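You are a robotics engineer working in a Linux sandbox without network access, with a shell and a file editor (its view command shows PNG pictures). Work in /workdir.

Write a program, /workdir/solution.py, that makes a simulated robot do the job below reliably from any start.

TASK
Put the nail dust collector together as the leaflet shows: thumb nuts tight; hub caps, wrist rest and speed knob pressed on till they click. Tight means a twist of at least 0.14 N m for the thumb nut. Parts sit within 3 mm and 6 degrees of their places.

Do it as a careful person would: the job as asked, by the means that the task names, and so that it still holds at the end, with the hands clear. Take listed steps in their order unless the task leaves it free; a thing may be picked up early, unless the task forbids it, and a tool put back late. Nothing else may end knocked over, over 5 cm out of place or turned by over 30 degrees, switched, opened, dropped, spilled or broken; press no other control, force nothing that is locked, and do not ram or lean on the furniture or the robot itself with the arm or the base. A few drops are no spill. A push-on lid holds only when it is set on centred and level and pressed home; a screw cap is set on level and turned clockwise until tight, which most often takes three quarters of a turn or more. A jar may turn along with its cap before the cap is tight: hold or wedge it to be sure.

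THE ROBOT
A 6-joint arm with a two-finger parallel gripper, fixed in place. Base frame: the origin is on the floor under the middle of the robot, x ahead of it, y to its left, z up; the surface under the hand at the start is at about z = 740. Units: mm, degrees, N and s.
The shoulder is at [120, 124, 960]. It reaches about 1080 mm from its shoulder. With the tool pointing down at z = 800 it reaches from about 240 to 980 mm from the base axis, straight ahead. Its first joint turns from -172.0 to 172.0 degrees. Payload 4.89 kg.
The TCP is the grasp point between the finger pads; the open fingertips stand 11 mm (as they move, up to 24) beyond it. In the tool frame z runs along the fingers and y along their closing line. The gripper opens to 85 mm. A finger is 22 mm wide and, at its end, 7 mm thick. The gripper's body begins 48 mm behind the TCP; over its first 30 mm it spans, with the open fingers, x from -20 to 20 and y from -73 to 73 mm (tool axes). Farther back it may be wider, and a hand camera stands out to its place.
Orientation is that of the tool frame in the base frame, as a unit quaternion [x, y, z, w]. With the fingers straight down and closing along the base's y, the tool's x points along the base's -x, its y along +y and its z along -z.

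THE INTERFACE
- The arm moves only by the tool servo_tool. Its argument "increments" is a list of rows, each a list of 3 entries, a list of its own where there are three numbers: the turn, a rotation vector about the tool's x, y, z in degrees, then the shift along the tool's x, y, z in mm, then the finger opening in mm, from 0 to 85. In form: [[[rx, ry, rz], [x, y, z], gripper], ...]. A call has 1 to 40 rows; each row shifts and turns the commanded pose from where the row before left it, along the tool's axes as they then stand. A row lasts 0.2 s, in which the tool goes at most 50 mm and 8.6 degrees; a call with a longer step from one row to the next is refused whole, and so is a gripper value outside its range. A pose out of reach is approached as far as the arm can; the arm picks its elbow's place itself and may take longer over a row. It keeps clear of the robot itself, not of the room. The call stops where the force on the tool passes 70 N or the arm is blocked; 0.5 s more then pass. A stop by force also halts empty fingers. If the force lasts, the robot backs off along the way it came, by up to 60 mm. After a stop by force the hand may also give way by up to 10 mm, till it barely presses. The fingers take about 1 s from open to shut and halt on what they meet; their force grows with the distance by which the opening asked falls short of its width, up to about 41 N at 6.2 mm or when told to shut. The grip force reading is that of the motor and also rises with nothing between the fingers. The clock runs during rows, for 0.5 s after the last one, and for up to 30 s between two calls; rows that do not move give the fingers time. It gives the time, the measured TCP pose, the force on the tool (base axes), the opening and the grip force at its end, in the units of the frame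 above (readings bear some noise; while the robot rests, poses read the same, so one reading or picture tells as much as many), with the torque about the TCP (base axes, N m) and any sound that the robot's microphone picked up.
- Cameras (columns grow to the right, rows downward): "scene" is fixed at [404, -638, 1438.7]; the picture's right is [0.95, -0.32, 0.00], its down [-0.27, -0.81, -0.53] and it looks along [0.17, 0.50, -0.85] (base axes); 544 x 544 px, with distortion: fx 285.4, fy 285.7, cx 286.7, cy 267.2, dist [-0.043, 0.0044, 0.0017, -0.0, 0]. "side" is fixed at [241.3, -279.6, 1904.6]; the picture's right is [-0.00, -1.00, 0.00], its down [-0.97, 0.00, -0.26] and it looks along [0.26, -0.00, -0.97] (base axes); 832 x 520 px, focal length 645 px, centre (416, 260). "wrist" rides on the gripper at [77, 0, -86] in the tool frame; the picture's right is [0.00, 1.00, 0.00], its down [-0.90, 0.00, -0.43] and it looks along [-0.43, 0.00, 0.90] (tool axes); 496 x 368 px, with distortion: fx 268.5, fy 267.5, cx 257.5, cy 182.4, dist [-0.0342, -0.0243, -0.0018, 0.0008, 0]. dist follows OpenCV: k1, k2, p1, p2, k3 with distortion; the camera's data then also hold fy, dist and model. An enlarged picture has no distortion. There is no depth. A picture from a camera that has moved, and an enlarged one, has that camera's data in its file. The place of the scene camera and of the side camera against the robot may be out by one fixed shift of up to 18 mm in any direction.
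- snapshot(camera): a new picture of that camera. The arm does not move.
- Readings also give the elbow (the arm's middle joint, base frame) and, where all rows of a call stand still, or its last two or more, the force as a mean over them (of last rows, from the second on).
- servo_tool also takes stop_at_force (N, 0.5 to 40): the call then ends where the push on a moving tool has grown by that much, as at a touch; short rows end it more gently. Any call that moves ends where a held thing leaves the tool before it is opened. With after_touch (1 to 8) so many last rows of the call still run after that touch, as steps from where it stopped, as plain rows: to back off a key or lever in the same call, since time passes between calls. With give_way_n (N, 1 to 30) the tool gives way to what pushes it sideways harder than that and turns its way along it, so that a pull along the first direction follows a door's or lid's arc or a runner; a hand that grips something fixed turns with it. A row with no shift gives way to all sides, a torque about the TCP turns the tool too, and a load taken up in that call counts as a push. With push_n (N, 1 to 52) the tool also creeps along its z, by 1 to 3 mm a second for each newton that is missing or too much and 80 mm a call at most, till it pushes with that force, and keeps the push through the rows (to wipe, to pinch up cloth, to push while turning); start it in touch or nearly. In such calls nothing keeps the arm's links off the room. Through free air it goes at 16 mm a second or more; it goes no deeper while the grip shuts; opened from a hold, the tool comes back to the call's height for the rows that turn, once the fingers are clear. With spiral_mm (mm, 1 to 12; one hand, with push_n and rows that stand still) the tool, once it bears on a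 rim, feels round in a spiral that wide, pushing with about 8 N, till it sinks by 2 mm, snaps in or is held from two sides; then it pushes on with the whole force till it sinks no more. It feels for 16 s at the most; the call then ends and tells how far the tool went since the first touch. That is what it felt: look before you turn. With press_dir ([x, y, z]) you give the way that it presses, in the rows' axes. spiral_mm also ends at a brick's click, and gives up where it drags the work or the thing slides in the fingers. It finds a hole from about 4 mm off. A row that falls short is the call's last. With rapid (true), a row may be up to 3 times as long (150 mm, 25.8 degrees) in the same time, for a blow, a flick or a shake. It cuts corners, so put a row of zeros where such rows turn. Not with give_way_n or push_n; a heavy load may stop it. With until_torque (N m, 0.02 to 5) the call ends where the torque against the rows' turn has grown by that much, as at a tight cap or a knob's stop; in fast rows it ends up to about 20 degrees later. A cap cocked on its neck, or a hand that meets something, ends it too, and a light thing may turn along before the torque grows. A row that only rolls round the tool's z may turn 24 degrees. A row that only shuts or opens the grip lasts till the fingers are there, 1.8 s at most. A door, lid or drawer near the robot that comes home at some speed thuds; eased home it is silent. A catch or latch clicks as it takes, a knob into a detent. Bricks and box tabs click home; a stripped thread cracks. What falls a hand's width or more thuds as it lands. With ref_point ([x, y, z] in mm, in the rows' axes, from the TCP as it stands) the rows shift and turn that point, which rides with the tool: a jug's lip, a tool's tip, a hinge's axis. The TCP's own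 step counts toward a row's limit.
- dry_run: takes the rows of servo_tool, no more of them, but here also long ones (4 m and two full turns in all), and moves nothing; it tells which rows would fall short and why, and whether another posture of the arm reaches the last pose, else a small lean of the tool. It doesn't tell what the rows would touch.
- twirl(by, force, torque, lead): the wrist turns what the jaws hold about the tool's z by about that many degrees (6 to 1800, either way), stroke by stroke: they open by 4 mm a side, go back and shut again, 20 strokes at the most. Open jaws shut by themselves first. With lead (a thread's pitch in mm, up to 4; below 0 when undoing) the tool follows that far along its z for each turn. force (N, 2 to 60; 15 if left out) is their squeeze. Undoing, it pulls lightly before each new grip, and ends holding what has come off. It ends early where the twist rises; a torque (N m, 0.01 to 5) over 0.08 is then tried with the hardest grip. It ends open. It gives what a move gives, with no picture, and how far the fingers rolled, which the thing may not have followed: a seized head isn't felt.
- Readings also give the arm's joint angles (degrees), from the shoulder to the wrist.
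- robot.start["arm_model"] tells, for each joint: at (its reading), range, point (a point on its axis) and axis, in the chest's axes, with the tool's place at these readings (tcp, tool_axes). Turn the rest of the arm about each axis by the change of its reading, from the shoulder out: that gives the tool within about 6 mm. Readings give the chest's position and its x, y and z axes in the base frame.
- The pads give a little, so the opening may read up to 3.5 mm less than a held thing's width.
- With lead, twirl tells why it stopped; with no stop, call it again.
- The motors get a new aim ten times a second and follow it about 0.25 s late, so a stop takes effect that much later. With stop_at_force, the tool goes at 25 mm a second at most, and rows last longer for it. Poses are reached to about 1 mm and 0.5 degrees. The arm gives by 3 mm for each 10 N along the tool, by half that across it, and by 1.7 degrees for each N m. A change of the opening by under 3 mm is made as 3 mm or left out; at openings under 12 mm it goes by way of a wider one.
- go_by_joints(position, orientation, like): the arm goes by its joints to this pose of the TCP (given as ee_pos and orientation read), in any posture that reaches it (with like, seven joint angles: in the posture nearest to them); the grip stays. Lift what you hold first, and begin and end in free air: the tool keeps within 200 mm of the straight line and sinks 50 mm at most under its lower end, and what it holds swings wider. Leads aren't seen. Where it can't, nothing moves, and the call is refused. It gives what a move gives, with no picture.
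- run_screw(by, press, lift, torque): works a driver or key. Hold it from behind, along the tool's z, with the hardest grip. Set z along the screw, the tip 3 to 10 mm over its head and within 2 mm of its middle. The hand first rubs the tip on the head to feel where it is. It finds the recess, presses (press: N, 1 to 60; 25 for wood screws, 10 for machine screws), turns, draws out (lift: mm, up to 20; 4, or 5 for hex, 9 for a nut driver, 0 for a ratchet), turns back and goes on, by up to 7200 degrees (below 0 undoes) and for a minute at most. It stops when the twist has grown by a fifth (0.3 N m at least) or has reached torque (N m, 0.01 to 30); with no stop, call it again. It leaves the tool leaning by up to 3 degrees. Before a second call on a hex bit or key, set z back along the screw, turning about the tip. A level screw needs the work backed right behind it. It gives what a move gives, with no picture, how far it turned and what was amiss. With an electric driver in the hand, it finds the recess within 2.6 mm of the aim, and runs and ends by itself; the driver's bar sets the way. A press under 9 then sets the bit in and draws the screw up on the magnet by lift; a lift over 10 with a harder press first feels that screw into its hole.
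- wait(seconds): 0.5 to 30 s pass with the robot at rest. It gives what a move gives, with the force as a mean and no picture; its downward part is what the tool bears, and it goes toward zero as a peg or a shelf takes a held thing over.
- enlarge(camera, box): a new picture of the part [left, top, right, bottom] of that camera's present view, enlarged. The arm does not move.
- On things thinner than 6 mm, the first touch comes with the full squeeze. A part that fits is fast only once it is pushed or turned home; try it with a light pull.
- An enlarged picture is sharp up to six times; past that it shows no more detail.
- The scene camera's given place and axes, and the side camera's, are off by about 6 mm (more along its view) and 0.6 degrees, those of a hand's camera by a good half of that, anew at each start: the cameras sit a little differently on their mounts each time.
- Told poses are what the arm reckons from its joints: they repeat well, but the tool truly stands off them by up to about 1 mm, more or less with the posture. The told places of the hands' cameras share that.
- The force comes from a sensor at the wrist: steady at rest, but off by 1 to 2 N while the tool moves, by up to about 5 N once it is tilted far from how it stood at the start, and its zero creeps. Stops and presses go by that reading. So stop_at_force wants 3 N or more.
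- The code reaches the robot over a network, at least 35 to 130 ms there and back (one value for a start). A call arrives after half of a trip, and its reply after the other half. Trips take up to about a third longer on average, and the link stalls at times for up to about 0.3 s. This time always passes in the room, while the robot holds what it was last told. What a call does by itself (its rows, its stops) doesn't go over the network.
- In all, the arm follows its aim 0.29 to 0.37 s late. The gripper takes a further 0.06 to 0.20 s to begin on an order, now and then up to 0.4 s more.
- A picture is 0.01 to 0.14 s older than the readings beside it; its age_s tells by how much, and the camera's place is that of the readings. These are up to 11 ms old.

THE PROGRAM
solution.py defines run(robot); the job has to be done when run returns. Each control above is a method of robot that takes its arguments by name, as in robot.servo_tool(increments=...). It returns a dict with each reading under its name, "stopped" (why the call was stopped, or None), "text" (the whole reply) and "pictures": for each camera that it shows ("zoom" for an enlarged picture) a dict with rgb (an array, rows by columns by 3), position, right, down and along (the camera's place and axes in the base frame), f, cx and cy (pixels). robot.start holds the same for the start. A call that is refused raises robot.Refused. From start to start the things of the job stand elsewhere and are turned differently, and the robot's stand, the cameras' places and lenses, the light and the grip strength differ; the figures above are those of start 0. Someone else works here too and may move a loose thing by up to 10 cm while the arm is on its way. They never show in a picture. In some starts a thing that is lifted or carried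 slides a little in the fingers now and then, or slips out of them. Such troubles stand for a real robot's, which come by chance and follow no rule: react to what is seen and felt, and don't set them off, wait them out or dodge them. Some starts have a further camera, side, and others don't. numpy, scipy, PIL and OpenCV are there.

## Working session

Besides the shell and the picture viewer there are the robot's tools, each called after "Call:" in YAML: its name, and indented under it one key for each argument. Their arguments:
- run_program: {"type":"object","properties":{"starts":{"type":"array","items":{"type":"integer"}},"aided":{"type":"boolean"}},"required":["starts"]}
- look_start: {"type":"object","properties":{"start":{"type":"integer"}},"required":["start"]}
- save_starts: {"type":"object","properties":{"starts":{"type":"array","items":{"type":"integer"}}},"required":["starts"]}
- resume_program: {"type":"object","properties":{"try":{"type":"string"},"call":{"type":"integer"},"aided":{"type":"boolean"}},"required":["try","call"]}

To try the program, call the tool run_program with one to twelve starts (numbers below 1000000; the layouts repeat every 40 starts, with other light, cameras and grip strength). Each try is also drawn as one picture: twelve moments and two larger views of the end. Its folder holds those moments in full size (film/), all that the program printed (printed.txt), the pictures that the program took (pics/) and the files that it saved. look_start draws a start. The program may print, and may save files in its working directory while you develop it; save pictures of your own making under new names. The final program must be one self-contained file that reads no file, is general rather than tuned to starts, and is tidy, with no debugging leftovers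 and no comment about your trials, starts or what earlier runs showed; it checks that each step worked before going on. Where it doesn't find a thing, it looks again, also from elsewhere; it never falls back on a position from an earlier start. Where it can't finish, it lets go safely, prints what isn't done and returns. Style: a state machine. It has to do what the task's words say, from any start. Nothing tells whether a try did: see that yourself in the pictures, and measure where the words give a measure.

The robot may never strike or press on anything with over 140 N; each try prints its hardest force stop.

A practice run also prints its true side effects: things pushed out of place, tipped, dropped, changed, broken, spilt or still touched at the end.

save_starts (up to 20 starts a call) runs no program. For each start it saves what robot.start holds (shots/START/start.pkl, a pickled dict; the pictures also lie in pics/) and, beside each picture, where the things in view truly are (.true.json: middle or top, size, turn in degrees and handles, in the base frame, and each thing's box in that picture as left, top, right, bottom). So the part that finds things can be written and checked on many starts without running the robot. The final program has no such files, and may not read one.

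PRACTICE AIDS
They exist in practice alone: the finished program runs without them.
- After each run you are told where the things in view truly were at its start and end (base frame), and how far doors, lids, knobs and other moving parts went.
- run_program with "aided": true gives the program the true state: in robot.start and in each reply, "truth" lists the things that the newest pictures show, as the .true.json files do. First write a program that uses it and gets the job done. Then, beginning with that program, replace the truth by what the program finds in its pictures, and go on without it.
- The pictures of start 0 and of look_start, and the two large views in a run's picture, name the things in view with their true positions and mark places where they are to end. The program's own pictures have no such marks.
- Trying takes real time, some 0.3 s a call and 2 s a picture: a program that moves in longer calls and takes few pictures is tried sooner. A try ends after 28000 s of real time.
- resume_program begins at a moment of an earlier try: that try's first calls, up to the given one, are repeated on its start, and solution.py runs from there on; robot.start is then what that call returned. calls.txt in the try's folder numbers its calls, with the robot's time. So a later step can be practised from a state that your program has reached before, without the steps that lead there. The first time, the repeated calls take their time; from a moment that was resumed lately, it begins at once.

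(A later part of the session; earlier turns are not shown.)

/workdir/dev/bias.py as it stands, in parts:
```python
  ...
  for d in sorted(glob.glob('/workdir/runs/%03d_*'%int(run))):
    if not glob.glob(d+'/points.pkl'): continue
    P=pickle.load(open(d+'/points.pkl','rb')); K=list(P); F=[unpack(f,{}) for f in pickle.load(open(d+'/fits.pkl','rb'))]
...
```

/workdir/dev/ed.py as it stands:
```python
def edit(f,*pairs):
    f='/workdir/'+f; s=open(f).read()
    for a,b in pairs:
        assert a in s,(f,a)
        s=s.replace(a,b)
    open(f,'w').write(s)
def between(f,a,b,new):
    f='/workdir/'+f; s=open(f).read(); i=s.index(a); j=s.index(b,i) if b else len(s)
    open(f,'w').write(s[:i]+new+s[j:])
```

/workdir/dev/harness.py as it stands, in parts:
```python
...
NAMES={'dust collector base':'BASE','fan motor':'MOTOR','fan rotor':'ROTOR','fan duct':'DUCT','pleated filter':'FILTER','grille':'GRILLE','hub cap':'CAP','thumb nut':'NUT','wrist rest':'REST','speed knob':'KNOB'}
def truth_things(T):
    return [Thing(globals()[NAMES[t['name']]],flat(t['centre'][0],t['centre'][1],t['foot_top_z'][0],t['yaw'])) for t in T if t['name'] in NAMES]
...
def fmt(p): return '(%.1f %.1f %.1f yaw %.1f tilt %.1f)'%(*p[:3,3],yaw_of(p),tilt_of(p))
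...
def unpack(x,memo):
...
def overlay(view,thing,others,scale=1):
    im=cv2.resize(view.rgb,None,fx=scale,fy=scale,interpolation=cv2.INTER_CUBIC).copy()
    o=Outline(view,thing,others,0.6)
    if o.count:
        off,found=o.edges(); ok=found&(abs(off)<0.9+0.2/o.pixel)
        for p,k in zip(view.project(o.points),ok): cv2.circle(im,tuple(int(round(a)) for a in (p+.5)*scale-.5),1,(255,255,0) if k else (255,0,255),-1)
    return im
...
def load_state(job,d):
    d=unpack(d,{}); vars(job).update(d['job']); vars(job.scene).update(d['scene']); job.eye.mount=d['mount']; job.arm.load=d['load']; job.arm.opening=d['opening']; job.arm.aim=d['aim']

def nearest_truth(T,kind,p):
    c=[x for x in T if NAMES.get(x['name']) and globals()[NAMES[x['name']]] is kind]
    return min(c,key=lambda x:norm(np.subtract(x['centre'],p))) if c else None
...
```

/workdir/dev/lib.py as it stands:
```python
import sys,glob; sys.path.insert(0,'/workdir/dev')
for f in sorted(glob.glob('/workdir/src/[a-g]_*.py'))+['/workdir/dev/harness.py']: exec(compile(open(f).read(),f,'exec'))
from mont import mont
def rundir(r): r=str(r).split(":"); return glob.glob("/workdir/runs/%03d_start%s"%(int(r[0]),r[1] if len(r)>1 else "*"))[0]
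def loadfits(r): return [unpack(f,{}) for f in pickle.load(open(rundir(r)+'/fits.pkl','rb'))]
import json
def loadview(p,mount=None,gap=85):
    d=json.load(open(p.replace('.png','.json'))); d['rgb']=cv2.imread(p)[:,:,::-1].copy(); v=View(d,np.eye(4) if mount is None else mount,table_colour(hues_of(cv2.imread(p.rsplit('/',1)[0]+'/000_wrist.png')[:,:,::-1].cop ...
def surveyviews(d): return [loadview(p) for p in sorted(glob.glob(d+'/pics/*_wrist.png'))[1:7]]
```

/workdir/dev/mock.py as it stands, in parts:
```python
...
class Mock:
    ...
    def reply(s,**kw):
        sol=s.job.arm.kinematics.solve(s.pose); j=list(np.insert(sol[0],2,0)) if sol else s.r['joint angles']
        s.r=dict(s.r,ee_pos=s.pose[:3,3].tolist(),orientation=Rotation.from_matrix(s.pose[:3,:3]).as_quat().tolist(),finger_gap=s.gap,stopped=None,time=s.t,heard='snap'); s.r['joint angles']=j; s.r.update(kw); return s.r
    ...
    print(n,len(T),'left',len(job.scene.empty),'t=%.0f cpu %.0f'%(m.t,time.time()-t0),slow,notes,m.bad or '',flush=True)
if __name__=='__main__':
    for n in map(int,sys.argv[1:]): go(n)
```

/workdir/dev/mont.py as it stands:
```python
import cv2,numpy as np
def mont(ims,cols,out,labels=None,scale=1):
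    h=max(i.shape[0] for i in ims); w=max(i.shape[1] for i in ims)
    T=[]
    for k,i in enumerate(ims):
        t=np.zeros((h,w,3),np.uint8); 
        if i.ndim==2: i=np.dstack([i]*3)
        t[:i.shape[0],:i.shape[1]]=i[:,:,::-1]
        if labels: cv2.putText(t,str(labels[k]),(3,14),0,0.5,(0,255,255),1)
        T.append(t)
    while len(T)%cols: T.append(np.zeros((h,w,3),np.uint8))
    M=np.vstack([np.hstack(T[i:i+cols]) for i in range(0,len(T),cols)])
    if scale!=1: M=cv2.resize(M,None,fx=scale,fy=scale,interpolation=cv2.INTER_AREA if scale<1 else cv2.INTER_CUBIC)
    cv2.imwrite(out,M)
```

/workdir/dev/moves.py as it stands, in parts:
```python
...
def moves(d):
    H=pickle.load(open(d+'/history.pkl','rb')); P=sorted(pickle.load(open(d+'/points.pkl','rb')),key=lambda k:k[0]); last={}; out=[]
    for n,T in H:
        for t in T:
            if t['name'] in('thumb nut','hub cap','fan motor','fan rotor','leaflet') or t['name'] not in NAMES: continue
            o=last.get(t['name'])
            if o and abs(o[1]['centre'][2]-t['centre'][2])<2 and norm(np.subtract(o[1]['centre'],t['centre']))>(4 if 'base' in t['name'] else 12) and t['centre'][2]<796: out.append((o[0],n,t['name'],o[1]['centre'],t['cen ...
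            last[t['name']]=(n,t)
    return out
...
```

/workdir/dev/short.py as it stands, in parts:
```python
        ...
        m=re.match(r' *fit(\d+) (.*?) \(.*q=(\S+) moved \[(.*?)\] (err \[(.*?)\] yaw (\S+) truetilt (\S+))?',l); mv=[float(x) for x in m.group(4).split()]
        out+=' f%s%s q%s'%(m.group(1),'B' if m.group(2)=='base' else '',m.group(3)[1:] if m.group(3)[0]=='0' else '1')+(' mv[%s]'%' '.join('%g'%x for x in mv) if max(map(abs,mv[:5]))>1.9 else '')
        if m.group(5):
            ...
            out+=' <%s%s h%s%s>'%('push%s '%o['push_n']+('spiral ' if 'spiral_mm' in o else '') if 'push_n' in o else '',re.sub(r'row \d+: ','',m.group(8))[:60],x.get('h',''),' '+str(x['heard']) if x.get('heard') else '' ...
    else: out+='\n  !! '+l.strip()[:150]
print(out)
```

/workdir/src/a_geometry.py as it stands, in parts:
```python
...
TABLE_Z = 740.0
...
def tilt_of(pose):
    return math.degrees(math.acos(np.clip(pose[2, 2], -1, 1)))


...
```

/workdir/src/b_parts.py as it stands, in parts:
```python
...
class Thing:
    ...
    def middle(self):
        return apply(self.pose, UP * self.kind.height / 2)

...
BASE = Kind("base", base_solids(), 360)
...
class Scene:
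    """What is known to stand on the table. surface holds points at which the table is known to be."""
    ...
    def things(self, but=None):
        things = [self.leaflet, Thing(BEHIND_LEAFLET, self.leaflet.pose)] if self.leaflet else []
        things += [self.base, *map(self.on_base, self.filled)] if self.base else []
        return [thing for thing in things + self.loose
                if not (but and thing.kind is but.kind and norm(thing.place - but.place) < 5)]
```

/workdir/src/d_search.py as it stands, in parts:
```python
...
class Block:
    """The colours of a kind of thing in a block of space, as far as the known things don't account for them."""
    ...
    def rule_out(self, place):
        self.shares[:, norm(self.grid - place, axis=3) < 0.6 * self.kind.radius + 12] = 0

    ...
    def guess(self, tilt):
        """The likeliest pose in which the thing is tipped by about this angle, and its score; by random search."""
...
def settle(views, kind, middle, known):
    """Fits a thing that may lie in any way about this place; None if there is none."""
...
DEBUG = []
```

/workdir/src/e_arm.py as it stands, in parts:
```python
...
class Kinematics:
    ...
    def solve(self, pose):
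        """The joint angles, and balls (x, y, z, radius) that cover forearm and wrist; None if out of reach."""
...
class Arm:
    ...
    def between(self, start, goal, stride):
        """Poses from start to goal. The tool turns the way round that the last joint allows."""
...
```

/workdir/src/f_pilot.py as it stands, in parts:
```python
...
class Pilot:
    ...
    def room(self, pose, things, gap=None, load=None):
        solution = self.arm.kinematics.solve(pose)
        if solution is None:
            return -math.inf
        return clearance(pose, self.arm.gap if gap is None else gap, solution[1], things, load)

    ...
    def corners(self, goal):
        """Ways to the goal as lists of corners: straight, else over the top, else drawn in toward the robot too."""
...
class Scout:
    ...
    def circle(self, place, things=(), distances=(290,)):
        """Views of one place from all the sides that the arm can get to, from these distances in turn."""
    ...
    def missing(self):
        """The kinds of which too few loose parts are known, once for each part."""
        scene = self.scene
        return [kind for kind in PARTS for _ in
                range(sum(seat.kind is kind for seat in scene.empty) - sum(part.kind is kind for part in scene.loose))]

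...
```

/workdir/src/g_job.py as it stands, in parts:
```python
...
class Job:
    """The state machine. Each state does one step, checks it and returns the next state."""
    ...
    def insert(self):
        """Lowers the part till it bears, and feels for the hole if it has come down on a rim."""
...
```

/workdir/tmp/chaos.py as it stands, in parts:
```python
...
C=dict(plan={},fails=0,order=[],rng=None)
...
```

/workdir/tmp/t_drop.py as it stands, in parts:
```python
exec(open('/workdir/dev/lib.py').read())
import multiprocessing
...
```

```bash
cd /workdir; python - <<'E'
import sys; sys.path.insert(0,'/workdir/dev')
from ed import *
edit('dev/short.py',("    else: out+='\\n  !! '+l.strip()[:150]","    elif l.startswith('   stock'): out+=' st'+l.split()[1]+'/'+l.split()[3]\n    elif l.startswith('   grasp'): out+=' g(%s)'%' '.join(l.split()[2::2][:4]+l.split()[-1:]) if l.split()[2]!='0' or l.split()[-1]!='0' else ''\n    else: out+='\\n  !! '+re.sub(r' +',' ',l.strip())[:150]"),
("out+=' f%s%s q%s'%(m.group(1),'B' if m.group(2)=='base' else '',m.group(3)[1:] if m.group(3)[0]=='0' else '1')+","out+=(' f%s%s q%s'%(m.group(1),'B' if m.group(2)=='base' else '',m.group(3)[1:] if m.group(3)[0]=='0' else '1') if float(m.group(3))<.65 else '')+"))
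E
python dev/short.py 20:2 | cut -c1-420;  python dev/short.py 20:4 | cut -c1-420
```

```text
 |survey |calibrate f0B q.32 ERR[2.1 0.4 0 y-0.2 t0] mv[-2 0.5 0 -0 -0 -1.1] |inventory st15/15
  !! PLAN [(0, 'late'), (2, 'late'), (4, 'flip'), (13, 'flip'), (14, 'side')]
#26 fan motor t=50 |locate |pick |carry
  !! CHAOS late fan motor
  !! carry: dropped |recover |search st4/5
  !! settle0 fan motor n=6 at [ 547. -131. 766.] -> None true tilt 0 err [ 5.750e+01 2.011e+02 -1.000e-01] 90:0.19/0.04 90:0.17/0.25 17s
  !! settle1 fan motor n=6 at [ 562. -160. 775.] -> None true tilt 0 err [ 71.9 172.4 8.6] 90:0.36/0.04 90:0.00/0.00 8s
  !! settle2 fan motor n=6 at [ 707. -133. 825.] -> None true tilt 17 err [ -0.3 239.2 43.3] 90:0.06/0.30 90:0.11/0.71 7s st5/5
  !! settle3 fan motor n=6 at [ 490. -331. 766.] -> tilt 0 z 0 true tilt 0 err [0.7 0.7 0. ] 0:0.59/0.67 90:0.27/0.26 6s
#110 fan motor t=283 |locate ERR[0.1 0.5 0 y-2.4 t0]
  !! locate: the fan motor isn't where it was seen |recover |search st5/5
  !! settle4 fan motor n=6 at [ 491. -331. 766.] -> tilt 0 z 0 true tilt 0 err [0.7 0.6 0. ] 0:0.63/0.76 90:0.17/0.12 6s
#140 fan motor t=350 |locate
  !! locate: the fan motor isn't where it was seen |recover |search st5/5
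  !! settle5 fan motor n=6 at [ 491. -331. 766.] -> tilt 0 z 0 true tilt 0 err [0.7 0.7 0. ] 0:0.58/0.77 90:0.20/0.13 6s
#170 fan motor t=417 |locate |pick |carry |align |insert <TOUCH h17.2> <push10 spiral  h14.7> <push4  h14.9> |align |insert <TOUCH h16.5> <push10 spiral  h15.2> <push4  h15.5>
  !! insert: the fan motor doesn't go in |recover |set_down lean 0 <TOUCH h-11.5>
#200 fan motor t=505 |locate |pick |carry |align |insert <TOUCH h17.5> <push10 spiral  h14.6> <push4  h14.7> ERR[0.4 1.2 0 y-0.4 t1] |align |insert <TOUCH h17.1> <push10 spiral  h14.7> <push4  h14.9>
  !! insert: the fan motor doesn't go in |recover |set_down lean 0 <TOUCH h-11.3>
#230 fan motor t=584 |locate |pick |carry |align |insert <TOUCH h17.6> <push10 spiral  h15.1> <push4  h15.3> |align |insert <TOUCH h17.2> <push10 spiral it sank and bears again, or is held from two sides h8.5> <push4  h8.5>
  !! insert: the fan motor doesn't go in |recover |set_down lean 0 <TOUCH h-11.8>
#260 fan motor t=657 |locate |pick |carry |align |insert <TOUCH h6.6> <push10 spiral it sank and bears again, or is held from two sides h0.6> <push4  h0.6> |release height 0.6 |check
#280 fan rotor t=697 |locate |pick |carry
  !! CHAOS late fan rotor
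  !! carry: dropped |recover |search st4/4
  !! settle6 fan rotor n=5 at [ 632. -553. 749.] -> tilt 0 z 0 true tilt 0 err [0.5 0.9 0. ] 0:0.71/0.81 90:0.07/0.28 9s
#314 fan rotor t=777 |locate |pick |carry |align |insert <TOUCH h-0.9> |release height -0.9 |check
#332 hub cap t=818 |locate |pick g(38 18 36 0.0 38) f51 q.52 mv[-0.2 -3.2 0 -0 -0 -0] ERR[-0.3 -2.4 0.5 y0.0 t0] |carry
  !! CHAOS flip hub cap
  !! Traceback (most recent call last):
  !! File "solution.py", line 1887, in run
  !! state=job.step(state)
  !! File "solution.py", line 1372, in step
  !! return state()
  !! File "solution.py", line 1929, in carry
  !! do_drop(s,mode)
  !! ~~~~~~~^^^^^^^^
  !! File "solution.py", line 1903, in do_drop
  !! goal=next(g for g in goals if job.pilot.room(g,job.scene.things(),gap,arm.load)>15); job.pilot.travel(goal)
  !! StopIteration
  !! 
 |survey |calibrate f0B q.44 mv[0.3 -2.6 0 0 -0 -0.1] |inventory st15/15
  !! PLAN [(0, 'side'), (2, 'late'), (4, 'flip'), (13, 'flip'), (14, 'late')]
#26 fan motor t=48 |locate |pick |carry
  !! CHAOS side fan motor
  !! carry: tumbled |recover |search st5/5
  !! settle0 fan motor n=6 at [ 486. -340. 766.] -> tilt 0 z 0 true tilt 0 err [ 0.9 -0.1 0. ] 0:0.87/0.82 90:0.15/0.14 15s
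#64 fan motor t=148 |locate |pick |carry |align |insert <TOUCH h0.1> |release height 0.1 |check
#82 fan rotor t=188 |locate |pick |carry
  !! CHAOS late fan rotor
  !! carry: dropped |recover |search
#106 hub cap t=239 |locate |pick g(38 18 36 0.0 38) |carry
  !! CHAOS flip hub cap < h thud>
  !! carry: tumbled |recover |search st3/3
  !! settle1 hub cap n=6 at [ 557. -545. 747.] -> tilt 0 z 0 true tilt 0 err [0.4 0.7 0.5] 0:0.95/0.98 180:0.95/0.85 4s
#144 hub cap t=318 |locate |pick |carry |align |insert <TOUCH h1.5> |press height 1.5 <push30  h-2.8 snap> <push4  h-2.6> |release height -2.6 |check
#164 speed knob t=354 |locate |pick g(38 26 44 0.0 38) f21 q.46 |carry
  !! CHAOS flip speed knob
  !! carry: tumbled |recover |search st2/2
  !! settle2 speed knob n=6 at [ 497. -253. 748.] -> tilt 91 z -0 true tilt 88 err [-0.1 0.4 0.6] 90:0.75/0.96 90:0.74/0.96 4s
#202 speed knob t=430 |locate ERR[-0.3 0.1 0.6 y0.0 t88] |pick g(75 26 44 1.8 16) |set_down lean 75 <TOUCH h-26.8> |search st2/2
  !! settle3 speed knob n=6 at [ 437. -291. 748.] -> tilt 179 z -0 true tilt 180 err [ 0.8 -0.1 -0.3] 180:0.92/0.94 0:0.92/0.92 9s
#238 speed knob t=510 |locate ERR[1.2 -0.6 -0.3 y0.0 t180]
  !! locate: row 4 steps farther than a row can; nothing moved |recover |search st2/2
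  !! settle4 speed knob n=6 at [ 437. -291. 748.] -> tilt 179 z -0 true tilt 180 err [ 0.7 -0.2 -0.4] 180:0.92/0.94 0:0.92/0.92 8s
#268 speed knob t=580 |locate ERR[0.7 -0.4 -0.4 y0.0 t180] |pick g(135 26 44 1.1 46) |set_down lean 135 |search st2/2
  !! settle5 speed knob n=6 at [ 445. -298. 748.] -> tilt 91 z -0 true tilt 88 err [0.8 1.4 0.5] 90:0.86/0.95 90:0.77/0.94 6s
#304 speed knob t=664 |locate ERR[0.8 1.3 0.5 y0.0 t88] |pick g(45 26 44 -2.2 46) |set_down lean 45 |search
  !! search: there is no clear way for the arm |recover |search
  !! CHAOS SKIP speed knob
#318 wrist rest t=703 |locate |pick |carry
  !! CHAOS late wrist rest
  !! carry: dropped |recover |search st0/1
  !! settle6 wrist rest n=6 at [ 405. -221. 773.] -> tilt 179 z -1 true tilt 180 err [-0.2 0.2 -0.1] 180:0.65/0.82 0:0.19/0.01 10s
#354 wrist rest t=781 |locate f28 q.63 ERR[1 -0.3 -0.1 y0.8 t180] |pick g(150 45 63 1.2 30)
  !! pick: the fingers didn't close on the wrist rest |recover |search st0/1
  !! settle7 wrist rest n=5 at [ 387. -218. 768.] -> tilt 178 z -1 true tilt 180 err [ 0.4 0.1 -0.7] 180:0.53/0.77 90:0.28/0.22 9s
#385 wrist rest t=861 |locate ERR[1.4 -1.3 -0.7 y1.2 t180] |pick g(150 45 63 1.4 30)
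  !! pick: the fingers didn't close on the wrist rest |recover |search st0/1
  !! settle8 wrist rest n=5 at [ 387. -218. 768.] -> tilt 178 z -1 no truth 180:0.54/0.79 0:0.10/0.02 9s
#416 wrist rest t=941 |locate f30 q.56 |pick g(150 45 63 1.3 30)
  !! pick: the fingers didn't close on the wrist rest |recover |search st0/1
  !! settle9 wrist rest n=5 at [ 387. -218. 769.] -> tilt 178 z -1 no truth 180:0.55/0.78 0:0.13/0.01 6s
#447 wrist rest t=1019 |locate |pick g(150 45 63 1.3 30)
  !! pick: the fingers didn't close on the wrist rest |recover |search st0/1
  !! settle10 wrist rest n=5 at [ 387. -218. 768.] -> tilt 178 z -1 true tilt 180 err [ 0.1 0.6 -0.6] 180:0.54/0.78 90:0.26/0.21 10s
#478 wrist rest t=1096 |locate ERR[1.3 -0.6 -0.6 y0.9 t180] |pick g(150 45 63 1.3 30)
  !! pick: the fingers didn't close on the wrist rest |recover |search
  !! CHAOS SKIP wrist rest
#486 t=1127 |finish |report
  !! The dust collector is put together.
```

```bash
cd /workdir; grep -n -A3 "^#354 locate\|^#35[0-9] pick" runs/020_start4/log.txt | cut -c1-220; sed -n 355,364p runs/020_start4/calls.txt | cut -c1-200; python dev/short.py 20:8 | cut -c1-330 | grep -v "None true\|None no truth" | head -70
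```

```text
160:#354 locate wrist rest t=781 real=522  
161-   fit28 wrist rest (381.3 -220.3 793.9 yaw 86.8 tilt 178.6) q=0.63 moved [-0.4  1.2  0.  -0.   0.  -0.8] err [ 1.  -0.3 -0.1] yaw 0.8 truetilt 180 0.14s
162:#358 pick wrist rest t=799 real=527  
163-   grasp lean 150 width 45 open 63 flaw 1.2 hand lean 30
164-   #359 servo_tool {'stop_at_force': 6} z=770.2 F=[1.8, -1.5, -0.9] T=[0.1, 0.21, -0.07] gap=63.2 stop= {}
165-pick: the fingers didn't close on the wrist rest
355 795.7 s servo_tool
356 797.1 s servo_tool
357 797.2 s enlarge
358 798.8 s servo_tool
359 806.3 s servo_tool
360 807.9 s servo_tool
361 809.1 s servo_tool
362 811.6 s servo_tool
363 813.0 s servo_tool
364 816.0 s servo_tool
 |survey |calibrate f0B q.40 mv[3.1 -0.5 0 0 -0 0] |inventory st15/15
  !! PLAN [(0, 'late'), (2, 'late'), (4, 'flip'), (13, 'flip'), (14, 'late')]
#26 fan motor t=49 |locate mv[1.1 -2.3 -0 0 0 -0] |pick g(22 26 44 0.0 22) |set_down lean 22 <TOUCH h-11.9>
#38 fan motor t=94 |locate |pick |carry
  !! CHAOS late fan motor
  !! carry: dropped |recover |search st4/5
  !! settle3 fan motor n=6 at [ 410. -491. 766.] -> tilt 0 z 0 true tilt 0 err [0.6 1. 0. ] 0:0.79/0.80 90:0.26/0.19 6s
#120 fan motor t=292 |locate |pick |carry |align |insert <TOUCH h17.4> <push10 spiral it sank and bears again, or is held from two sides h-0.1> <push4  h-0.1> |release height -0.1 |check
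#139 fan rotor t=332 |locate f14 q.61 |pick f15 q.62 |carry
  !! CHAOS late fan rotor < h thud>
  !! carry: dropped |recover |search st4/4
  !! settle5 fan rotor n=6 at [ 652. -402. 766.] -> tilt 159 z 12 true tilt 160 err [-0.1 0.6 1.1] 180:0.69/0.98 0:0.41/0.83 10s
#185 fan rotor t=440 |locate
  !! locate: the fan rotor can't be reached |recover |search st4/4
  !! settle6 fan rotor n=5 at [ 545. -620. 749.] -> tilt 0 z 0 true tilt 0 err [0.2 1.6 0. ] 0:0.68/0.84 90:0.14/0.28 10s
#210 fan rotor t=526 |locate f16 q.58 |pick f17 q.53 |carry |align f18 q.64 |insert |release height -1.2 |check f23 q.54
#228 hub cap t=568 |locate ERR[-0.8 2.4 0.5 y0.0 t0] |pick g(38 18 36 0.0 38) ERR[-1.5 2.4 -0.5 y0.0 t0] |carry
  !! CHAOS flip hub cap < h thud>
  !! carry: tumbled |recover |search st3/3
  !! settle7 hub cap n=6 at [ 472. -545. 747.] -> tilt 179 z -1 true tilt 180 err [ 0.7 1. -0. ] 180:0.96/0.93 0:0.96/0.87 7s
#266 hub cap t=648 |locate ERR[0.8 0.8 -0 y0.0 t180] |pick g(165 18 36 1.1 16) |set_down lean 165 <TOUCH h-39.9> |search st3/3
  !! settle8 hub cap n=6 at [ 452. -550. 747.] -> tilt 179 z -0 true tilt 180 err [0.5 0.7 0.5] 180:0.92/0.93 0:0.93/0.83 5s
#302 hub cap t=732 |locate ERR[0.5 0.5 0.5 y0.0 t180] |pick g(150 18 36 1.1 29) |set_down lean 150 <TOUCH h-39.9> |search st3/3
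  !! settle9 hub cap n=5 at [ 443. -648. 746.] -> tilt 0 z 0 true tilt 0 err [0.9 1.3 0.5] 0:0.94/0.95 180:0.95/0.83 5s
#336 hub cap t=813 |locate |pick |carry |align |insert <TOUCH h1.1> |press height 1.1 <push30  h-3.8 snap> <push4  h-3.7> |release height -3.7 |check
#356 speed knob t=851 |locate |pick g(38 26 44 0.0 38) |carry
  !! CHAOS flip speed knob
  !! carry: tumbled |recover |search st2/2
  !! settle10 speed knob n=6 at [ 603. -716. 748.] -> tilt 179 z -0 true tilt 180 err [ 0.2 1.3 -0.3] 180:0.79/0.95 0:0.79/0.93 4s
#394 speed knob t=917 |locate ERR[0.9 1 -0.3 y0.0 t180] |pick g(135 26 44 1.1 45) |set_down lean 135 <TOUCH h-20.5> |search st2/2
  !! settle11 speed knob n=6 at [ 521. -720. 748.] -> tilt 88 z -0 true tilt 88 err [0.1 1.3 0.7] 90:0.82/0.96 90:0.77/0.95 7s
#430 speed knob t=986 |locate ERR[0.1 1.3 0.7 y0.0 t88] |pick g(45 26 44 3.6 45) |set_down lean 45 <TOUCH h-26.9> |search st2/2
  !! settle12 speed knob n=6 at [ 520. -720. 748.] -> tilt 0 z 0 true tilt 0 err [0.6 1.5 0. ] 0:0.79/0.94 180:0.80/0.92 9s
#466 speed knob t=1054 |locate |pick |carry |align |insert <TOUCH h1.0> |press height 1.0 <push30  h-3.1 snap> <push4  h-3.0> |release height -3.0 |check f42B q.62
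#486 wrist rest t=1094 |locate |pick |carry
  !! CHAOS late wrist rest
  !! carry: dropped |recover |search st0/1
  !! search: the wrist rest isn't to be seen |recover |search st0/1
  !! search: the wrist rest isn't to be seen |recover |search st0/1
  !! search: the wrist rest isn't to be seen |recover |search st0/1
  !! settle46 wrist rest n=6 at [ 544. -374. 813.] -> tilt 5 z 43 true tilt 0 err [ 1.3 1.4 -0.9] 0:0.60/0.65 90:0.39/0.18 8s
#991 wrist rest t=2448 |locate |pick g(0 45 63 -5.2 5) |set_down lean 0 <TOUCH h-33.6> |search st1/1
  !! settle47 wrist rest n=6 at [ 439. -360. 767.] -> tilt 0 z 0 true tilt 0 err [-0. 1.2 0. ] 0:0.77/0.96 90:0.27/0.36 7s
#1027 wrist rest t=2536 |locate |pick |carry |align |insert <TOUCH h9.5> <push10  h-0.1> <push4  h0.0> |press height 0.0 <push30  h-1.3 snap> <push4  h-1.3> |release height -1.3 |check
#1049 t=2584 |finish |report
  !! The dust collector is put together.
```

```bash
cd /workdir; cat > dev/showsettle.py <<'E'
"""showsettle.py NVIEWS RUN:START/IDX[r] ... (r = refit)"""
exec(open('/workdir/dev/lib.py').read())
ims=[];L=[];C={}; n=int(sys.argv[1])
for a in sys.argv[2:]:
    r,i=a.split('/')
    if r not in C: C[r]=pickle.load(open(rundir(r)+'/settles.pkl','rb'))
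    f=unpack(C[r][int(i.strip('rn'))],{}); t=f['result']
    if i.endswith('r'):
        DEBUG.clear(); t=settle(f['views'],f['kind'],f['middle'],f['known']); print(a,t and tilt_of(t.pose),f['truth'] and f['truth']['tilt'],' '.join('%d:%.2f/%.2f s%.1f m%.0f'%(d[0],d[2],d[4][1],d[3],d[4][0]) for d in sorted(DEBUG,key=lambda d:-d[4][0])[:3])); t=t or max(DEBUG,key=lambda d:d[4][0])[-1]
    for v in f['views'][::2 if n<4 else 1][:n]: ims.append(cv2.resize(overlay(v,t,f['known']) if t and not i.endswith('n') else v.rgb,None,fx=.6,fy=.6,interpolation=cv2.INTER_AREA)); L.append(a)
mont(ims,4 if n!=3 else 6,'/workdir/tmp/a.png',labels=L,scale=1)
E
python dev/showsettle.py 2 20:8/7n 20:8/10n 20:8/11n 20:4/2n 20:8/5 20:4/6 20:8/46 20:8/12n; python dev/short.py 20:10 | cut -c1-330 | grep -v "None no truth" | head -40
```

```text
 |survey |calibrate f0B q.34 mv[0.6 -2.5 -0 -0 -0 -0.1] mv[-1.4 -2.3 0 0 -0 -0] |inventory st15/15
  !! PLAN [(0, 'side'), (2, 'late'), (4, 'flip'), (13, 'flip'), (14, 'late')]
#24 fan motor t=49 |locate |pick |carry
  !! CHAOS side fan motor
  !! carry: tumbled |recover |search st5/5
  !! settle0 fan motor n=6 at [ 485. -270. 766.] -> None true tilt 97 err [ 45.5 188.5 10. ] 90:0.01/0.16 90:0.00/0.22 13s
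  !! settle1 fan motor n=6 at [ 438. -462. 759.] -> None true tilt 97 err [-2.3 -3.1 3.5] 180:0.48/0.84 90:0.38/0.84 8s
  !! settle2 fan motor n=4 at [ 290. -162. 766.] -> None true tilt 97 err [-150.4 296.9 9.8] 90:0.16/0.11 90:0.15/0.23 4s
  !! settle3 fan motor n=4 at [ 316. -162. 780.] -> None true tilt 97 err [-123.8 297.4 23.6] 90:0.16/0.00 90:0.05/0.00 4s st4/5
  !! settle4 fan motor n=6 at [ 439. -460. 760.] -> tilt 99 z 1 true tilt 97 err [-0.9 -0.3 -0.2] 90:0.60/0.85 90:0.06/0.08 5s
#114 fan motor t=291 |locate f4 q.38 ERR[-0.6 -1.3 -0.2 y-0.9 t97]
  !! locate: the fan motor isn't where it was seen |recover |search st5/5
  !! settle5 fan motor n=6 at [ 486. -271. 766.] -> None true tilt 97 err [ 45.5 188.5 10. ] 90:0.00/0.15 90:0.00/0.15 6s
  !! settle6 fan motor n=6 at [ 440. -459. 760.] -> tilt 99 z 0 true tilt 97 err [-0.7 -0.3 -0.5] 90:0.60/0.86 180:0.31/0.75 6s
#156 fan motor t=386 |locate f5 q.39 ERR[-0.4 -0.5 -0.5 y-2.0 t97]
  !! locate: the fan motor isn't where it was seen |recover |search st5/5
  !! settle7 fan motor n=6 at [ 485. -270. 766.] -> None true tilt 97 err [ 45.4 188.8 10. ] 180:0.20/0.18 90:0.01/0.15 9s
  !! settle8 fan motor n=6 at [ 440. -458. 760.] -> tilt 99 z 0 true tilt 97 err [-0.7 -0.3 -0.8] 180:0.62/0.86 90:0.61/0.86 12s
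#198 fan motor t=484 |locate f6 q.38 ERR[0 -0.9 -0.8 y-1.5 t97]
  !! locate: the fan motor isn't where it was seen |recover |search st5/5
  !! settle9 fan motor n=6 at [ 486. -270. 766.] -> None true tilt 97 err [ 45.5 188.7 10. ] 90:0.00/0.16 90:0.01/0.20 11s
  !! settle10 fan motor n=6 at [ 440. -459. 760.] -> tilt 99 z -0 true tilt 97 err [-0.6 -0.4 -0.9] 90:0.58/0.86 180:0.47/0.84 9s
#240 fan motor t=592 |locate f7 q.38 ERR[0.2 -1.2 -0.9 y-0.6 t97]
  !! locate: the fan motor isn't where it was seen |recover |search st5/5
  !! settle11 fan motor n=6 at [ 485. -270. 766.] -> None true tilt 97 err [ 45.5 188.5 10. ] 90:0.00/0.15 90:0.00/0.21 10s
  !! settle12 fan motor n=6 at [ 440. -459. 760.] -> tilt 99 z 0 true tilt 97 err [-0.8 -0.2 -0.7] 90:0.55/0.86 180:0.30/0.66 8s
#282 fan motor t=697 |locate f8 q.44 ERR[-0.1 -0.8 -0.7 y-0.4 t97]
  !! locate: the fan motor isn't where it was seen |recover |search
  !! CHAOS SKIP fan motor
#287 speed knob t=713 |locate |pick g(38 26 44 0.0 38) f10 q.54 |carry
  !! CHAOS flip speed knob
  !! carry: tumbled |recover |search st2/2
  !! settle13 speed knob n=6 at [ 499. -767. 748.] -> tilt 88 z 0 true tilt 88 err [-0.1 -0.9 1. ] 90:0.85/0.96 90:0.80/0.94 4s
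#325 speed knob t=777 |locate ERR[0.2 -1.2 1 y0.0 t88] |pick g(90 26 44 -5.7 2) |set_down lean 90 <TOUCH h-26.0> |search st2/2
  !! settle14 speed knob n=6 at [ 475. -735. 748.] -> tilt 180 z -1 true tilt 0 err [-0.2 -0.8 -0.8] 180:0.88/0.92 0:0.87/0.93 6s
#361 speed knob t=846 |locate |pick g(135 26 44 1.0 45) |set_down lean 135 <TOUCH h-18.6> |search st2/2
  !! settle15 speed knob n=6 at [ 483. -744. 748.] -> tilt 88 z -0 true tilt 88 err [-0.5 -1.2 0.7] 90:0.84/0.95 90:0.83/0.95 4s
#397 speed knob t=912 |locate ERR[-0.8 -0.6 0.7 y0.0 t88] |pick g(45 26 44 -1.7 43) |set_down lean 45 <TOUCH h-25.8> |search st2/2
  !! settle16 speed knob n=6 at [ 477. -744. 748.] -> tilt 0 z 0 true tilt 0 err [-1. -1.1 0. ] 0:0.83/0.94 180:0.82/0.91 4s
#433 speed knob t=981 |locate |pick |carry |align mv[-0.9 2.4 -0 0 0 -0.3] |insert <TOUCH h2.2> |press height 2.2 <push30  h-2.9 snap> <push4  h-2.9> |release height -2.9 |check f18B q.61
```

View /workdir/tmp/a.png

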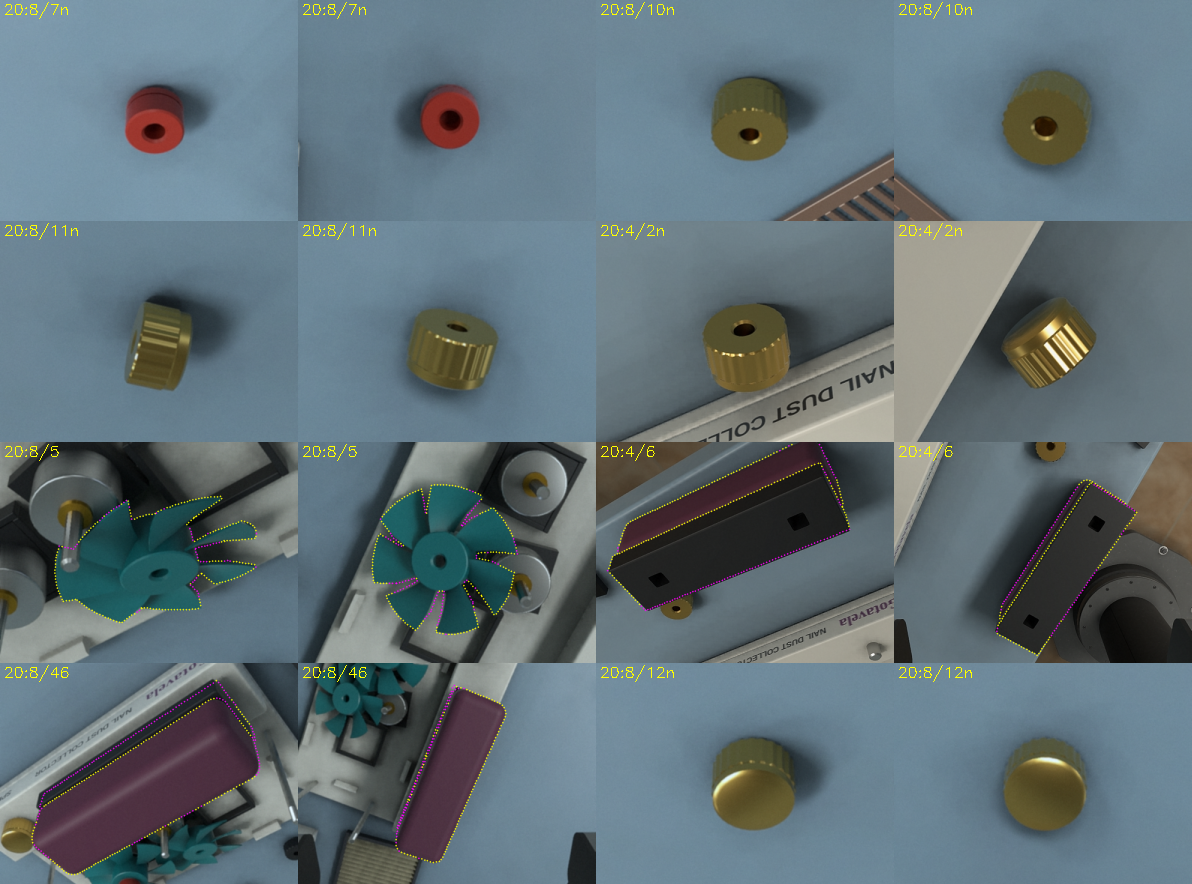

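```bash
cd /workdir; cat > dev/t_find.py <<'E'
"""t_find.py RUN:START/IDX ...  or RUN:START (lists)"""
exec(open('/workdir/dev/lib.py').read())
import multiprocessing
def load(r):
    S=pickle.load(open(rundir(r)+'/searches.pkl','rb')); return S
def work(a):
    r,i=a.split('/'); d=unpack(load(r)[int(i)],{}); sc=Scene(); vars(sc).update({k:v for k,v in d['scene'].items() if k!='things'}); patch=d['patch']; known=sc.things()
    start=unpack(pickle.load(open(rundir(r)+'/points.pkl','rb')).popitem()[1]['state'],{})
    H=pickle.load(open(rundir(r)+'/history.pkl','rb')); T=[x for n,h in H if d['call']-14<=n<=d['call'] for x in h]; T0=[x for n,h in H if n<26 for x in h]
    for t in truth_things(T0):
        x=nearest_truth(T,t.kind,t.middle)
        if t.kind is not BASE and (not x or norm(x['centre']-t.middle)<3) and not any(k.kind is t.kind and norm(k.place-t.place)<9 for k in known) and (x or t.kind.radius>45): known.append(t)
    scout=object.__new__(Scout); scout.scene=sc; out=''
    for kind in set(scout.missing()):
        c=[x for x in T if NAMES.get(x['name']) and globals()[NAMES[x['name']]] is kind and not any(k.kind is kind and norm(k.middle-x['centre'])<8 for k in known)]
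        low, high = np.subtract(patch[0][:2], patch[1]), np.add(patch[0][:2], patch[1]); t0=time.time()
        b=Block(d['views'],known,kind,(*low,TABLE_Z),(*high,TABLE_Z+130+kind.height),np.clip(kind.radius/20+3.5,4,7)); out+='%s %s true %s:'%(a,kind.name,c and (c[-1]['centre'],c[-1]['tilt']))
        for n in range(3):
            s,g=max((b.guess(tilt) for tilt in (0,90,180)),key=lambda p:p[0]); out+=' [%.2f t%.0f e%s]'%(s,tilt_of(g.pose),'%.0f'%norm(g.middle-c[-1]['centre']) if c else g.middle.round()); b.rule_out(g.middle)
        out+=' %.0fs\n'%(time.time()-t0)
    return out.rstrip()
if __name__=='__main__':
  if '/' not in sys.argv[1]:
    for r in sys.argv[1:]: print(r,[(i,s['call'],len(s['views'])) for i,s in enumerate(load(r))])
  else:
    for o in multiprocessing.Pool(2).imap(work,sys.argv[1:]): print(o,flush=True)
E
python dev/t_find.py 20:2 20:8 20:10
```

```text
20:2 [(0, 26, 6), (1, 50, 6), (2, 98, 12), (3, 128, 6), (4, 158, 6), (5, 304, 6)]
20:8 [(0, 26, 6), (1, 60, 5), (2, 108, 11), (3, 163, 6), (4, 200, 6), (5, 254, 6), (6, 290, 6), (7, 326, 6), (8, 382, 6), (9, 418, 6), (10, 454, 6), (11, 510, 6), (12, 558, 12), (13, 604, 17), (14, 635, 6), (15, 683, 12), (16, 729, 17), (17, 760, 6), (18, 808, 12), (19, 854, 17), (20, 885, 6), (21, 933, 12), (22, 979, 17), (23, 1015, 6)]
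20:10 [(0, 24, 6), (1, 50, 6), (2, 102, 12), (3, 132, 6), (4, 174, 6), (5, 216, 6), (6, 258, 6), (7, 313, 6), (8, 349, 6), (9, 385, 6), (10, 421, 6), (11, 477, 6), (12, 523, 12), (13, 567, 17), (14, 598, 6), (15, 644, 12), (16, 688, 17), (17, 721, 6), (18, 767, 12)]
```

```bash
cd /workdir; OMP_NUM_THREADS=1 python dev/t_find.py 20:2/1 20:8/1 20:8/3 20:8/11 20:10/1 20:10/11; grep settle runs/020_start8/log.txt | sed -n 14,17p | cut -c1-170;  grep settle runs/020_start10/log.txt | sed -n 18,21p | cut -c1-170
```

```text
20:2/1 fan motor true ([707.0, -372.0, 782.0], 17): [0.58 t137 e304] [0.60 t159 e262] [0.57 t163 e288] 5s
20:8/1 fan motor true ([620.0, -420.0, 783.0], 17): [0.58 t164 e205] [0.55 t156 e217] [0.50 t163 e213] 5s
20:8/3 fan rotor true ([653.0, -400.0, 765.0], 160): [0.86 t160 e2] [0.56 t14 e42] [0.31 t16 e85] 5s
20:8/11 wrist rest true ([541.0, -376.0, 813.0], 0): [0.82 t6 e1] [0.41 t11 e68] [0.41 t162 e214] 4s
20:10/1 fan motor true ([440.0, -459.0, 756.0], 97): [0.58 t92 e5] [0.55 t173 e333] [0.54 t160 e314] 5s
20:10/11 wrist rest true ([609.0, -440.0, 813.0], 0): [0.82 t11 e2] [0.40 t14 e63] [0.39 t135 e240] 4s
   settle13 wrist rest n=6 at [ 541. -376.  814.] -> None true tilt 0 err [0.3 0.5 1.1] 0:0.79/0.37 90:0.38/0.27 11s
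   settle14 wrist rest n=6 at [ 546. -367.  878.] -> None true tilt 0 err [ 4.7  8.7 65.4] 0:0.93/0.35 90:0.45/0.26 7s
   settle15 wrist rest n=6 at [ 659. -200.  826.] -> None true tilt 0 err [117.5 176.4  12.8] 180:0.27/0.71 90:0.18/0.02 8s
   settle16 wrist rest n=6 at [ 543. -373.  812.] -> None true tilt 0 err [ 2.4  2.9 -0.6] 0:0.77/0.40 90:0.38/0.28 8s
   settle17 wrist rest n=6 at [ 607. -439.  814.] -> None true tilt 0 err [-1.9  1.4  0.5] 0:0.91/0.34 90:0.31/0.18 13s
   settle18 wrist rest n=5 at [ 615. -438.  875.] -> None true tilt 0 err [ 6.2  1.8 62.3] 0:0.94/0.38 90:0.43/0.29 10s
   settle19 wrist rest n=6 at [ 468. -242.  810.] -> None true tilt 0 err [-141.3  198.4   -3.5] 90:0.09/0.00 0:0.09/0.00 8s
   settle20 wrist rest n=6 at [ 609. -440.  818.] -> None true tilt 0 err [ 0.2 -0.3  4.8] 0:0.88/0.35 90:0.41/0.25 8s
```

```bash
cd /workdir; cat > tmp/dbg.py <<'E'
exec(open('/workdir/dev/lib.py').read())
def jobat(r,call,state):
    P=pickle.load(open(rundir(r)+'/points.pkl','rb')); k=min([k for k in P if k[1]==state],key=lambda k:abs(k[0]-call)); b=P[k]; print(k)
    class R:
        start=dict(b['start'],**b['readings'])
        class Refused(Exception): pass
    job=Job(R); load_state(job,b['state']); return job
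E
cat > tmp/d1.py <<'E'
exec(open('/workdir/tmp/dbg.py').read())
job=jobat('20:4',315,'search'); arm=job.arm; print(fmt(arm.pose),arm.reply['joint angles'],arm.kinematics.limits.T)
def tr(goal):
    print('goal',fmt(goal)); 
    for way in list(job.pilot.corners(goal))[:40:6]:
        legs=[arm.between(a,b,32) for a,b in zip([arm.aim,*way],way)]
        print([[round(job.pilot.room(p,job.scene.things())) if arm.kinematics.solve(p) else 'X' for p in leg] for leg in legs])
    raise SystemExit
job.pilot.travel=tr; job.scout.circle(np.r_[job.whereabouts[:2],776])
E
python tmp/d1.py | cut -c1-260; python dev/showsettle.py 4 20:10/1r 20:10/4 20:4/6
```

```text
(315, 'search')
(408.0 -267.3 796.4 yaw -45.0 tilt 135.2) [-62.2, 43.2, 0.0, 155.8, 242.5, 78.3, 167.7] [[-167.  -92.   10.  -63. -167. -171.]
 [ 167.  109.  156.  270.  167.  171.]]
goal (367.8 -243.1 932.9 yaw 141.7 tilt 165.0)
[['X', 'X', 'X', 'X', 'X', 'X', 'X', 'X', 30, 30, 30, 30, 30, 30, 30, 30, 30, 30, 30, 30, 30, 30, 30, 30]]
[['X', 'X', 'X', 30, 30, 30, 30, 30, 30, 30], [30, 30, 30, 30, 30, 30, 30, 30, 30, 30, 30, 30, 30, 30, 30, 30, 30, 30, 30, 30, 30, 30, 30, 30], [30, 30, 30, 30, 30, 30]]
[['X', 'X', 'X', 30, 30, 30, 30, 30], [30, 30, 30, 30, 30, 30, 30, 30, 30, 30, 30, 30, 30, 30, 30, 30, 30, 30, 30, 30, 30, 30, 30, 30], [30, 30, 30, 30]]
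[['X', 'X', 'X', 'X', 30, 30], [30, 30, 30, 30, 30, 30, 30, 30, 30, 30, 30, 30, 30, 30, 30, 30, 30, 30, 30, 30, 30, 30, 30, 30], [30, 30]]
[['X', 'X', 'X', 30, 30, 30, 30, 30, 30, 30, 30, 30], [30, 30, 30, 30, 30, 30, 30, 30, 30, 30, 30, 30, 30, 30, 30, 30, 30, 30, 30, 30, 30, 30, 30, 30], [30, 30, 30, 30, 30, 30, 30, 30]]
[['X', 'X', 'X', 30, 30, 30, 30, 30, 30, 30], [30, 30, 30, 30, 30, 30, 30, 30, 30, 30, 30, 30, 30, 30, 30, 30, 30, 30, 30, 30, 30, 30, 30, 30], [30, 30, 30, 30, 30, 30]]
20:10/1r None 97 180:0.48/0.84 s-0.6 m169 90:0.38/0.84 s-0.5 m103 90:0.05/0.08 s-11.4 m-15
```

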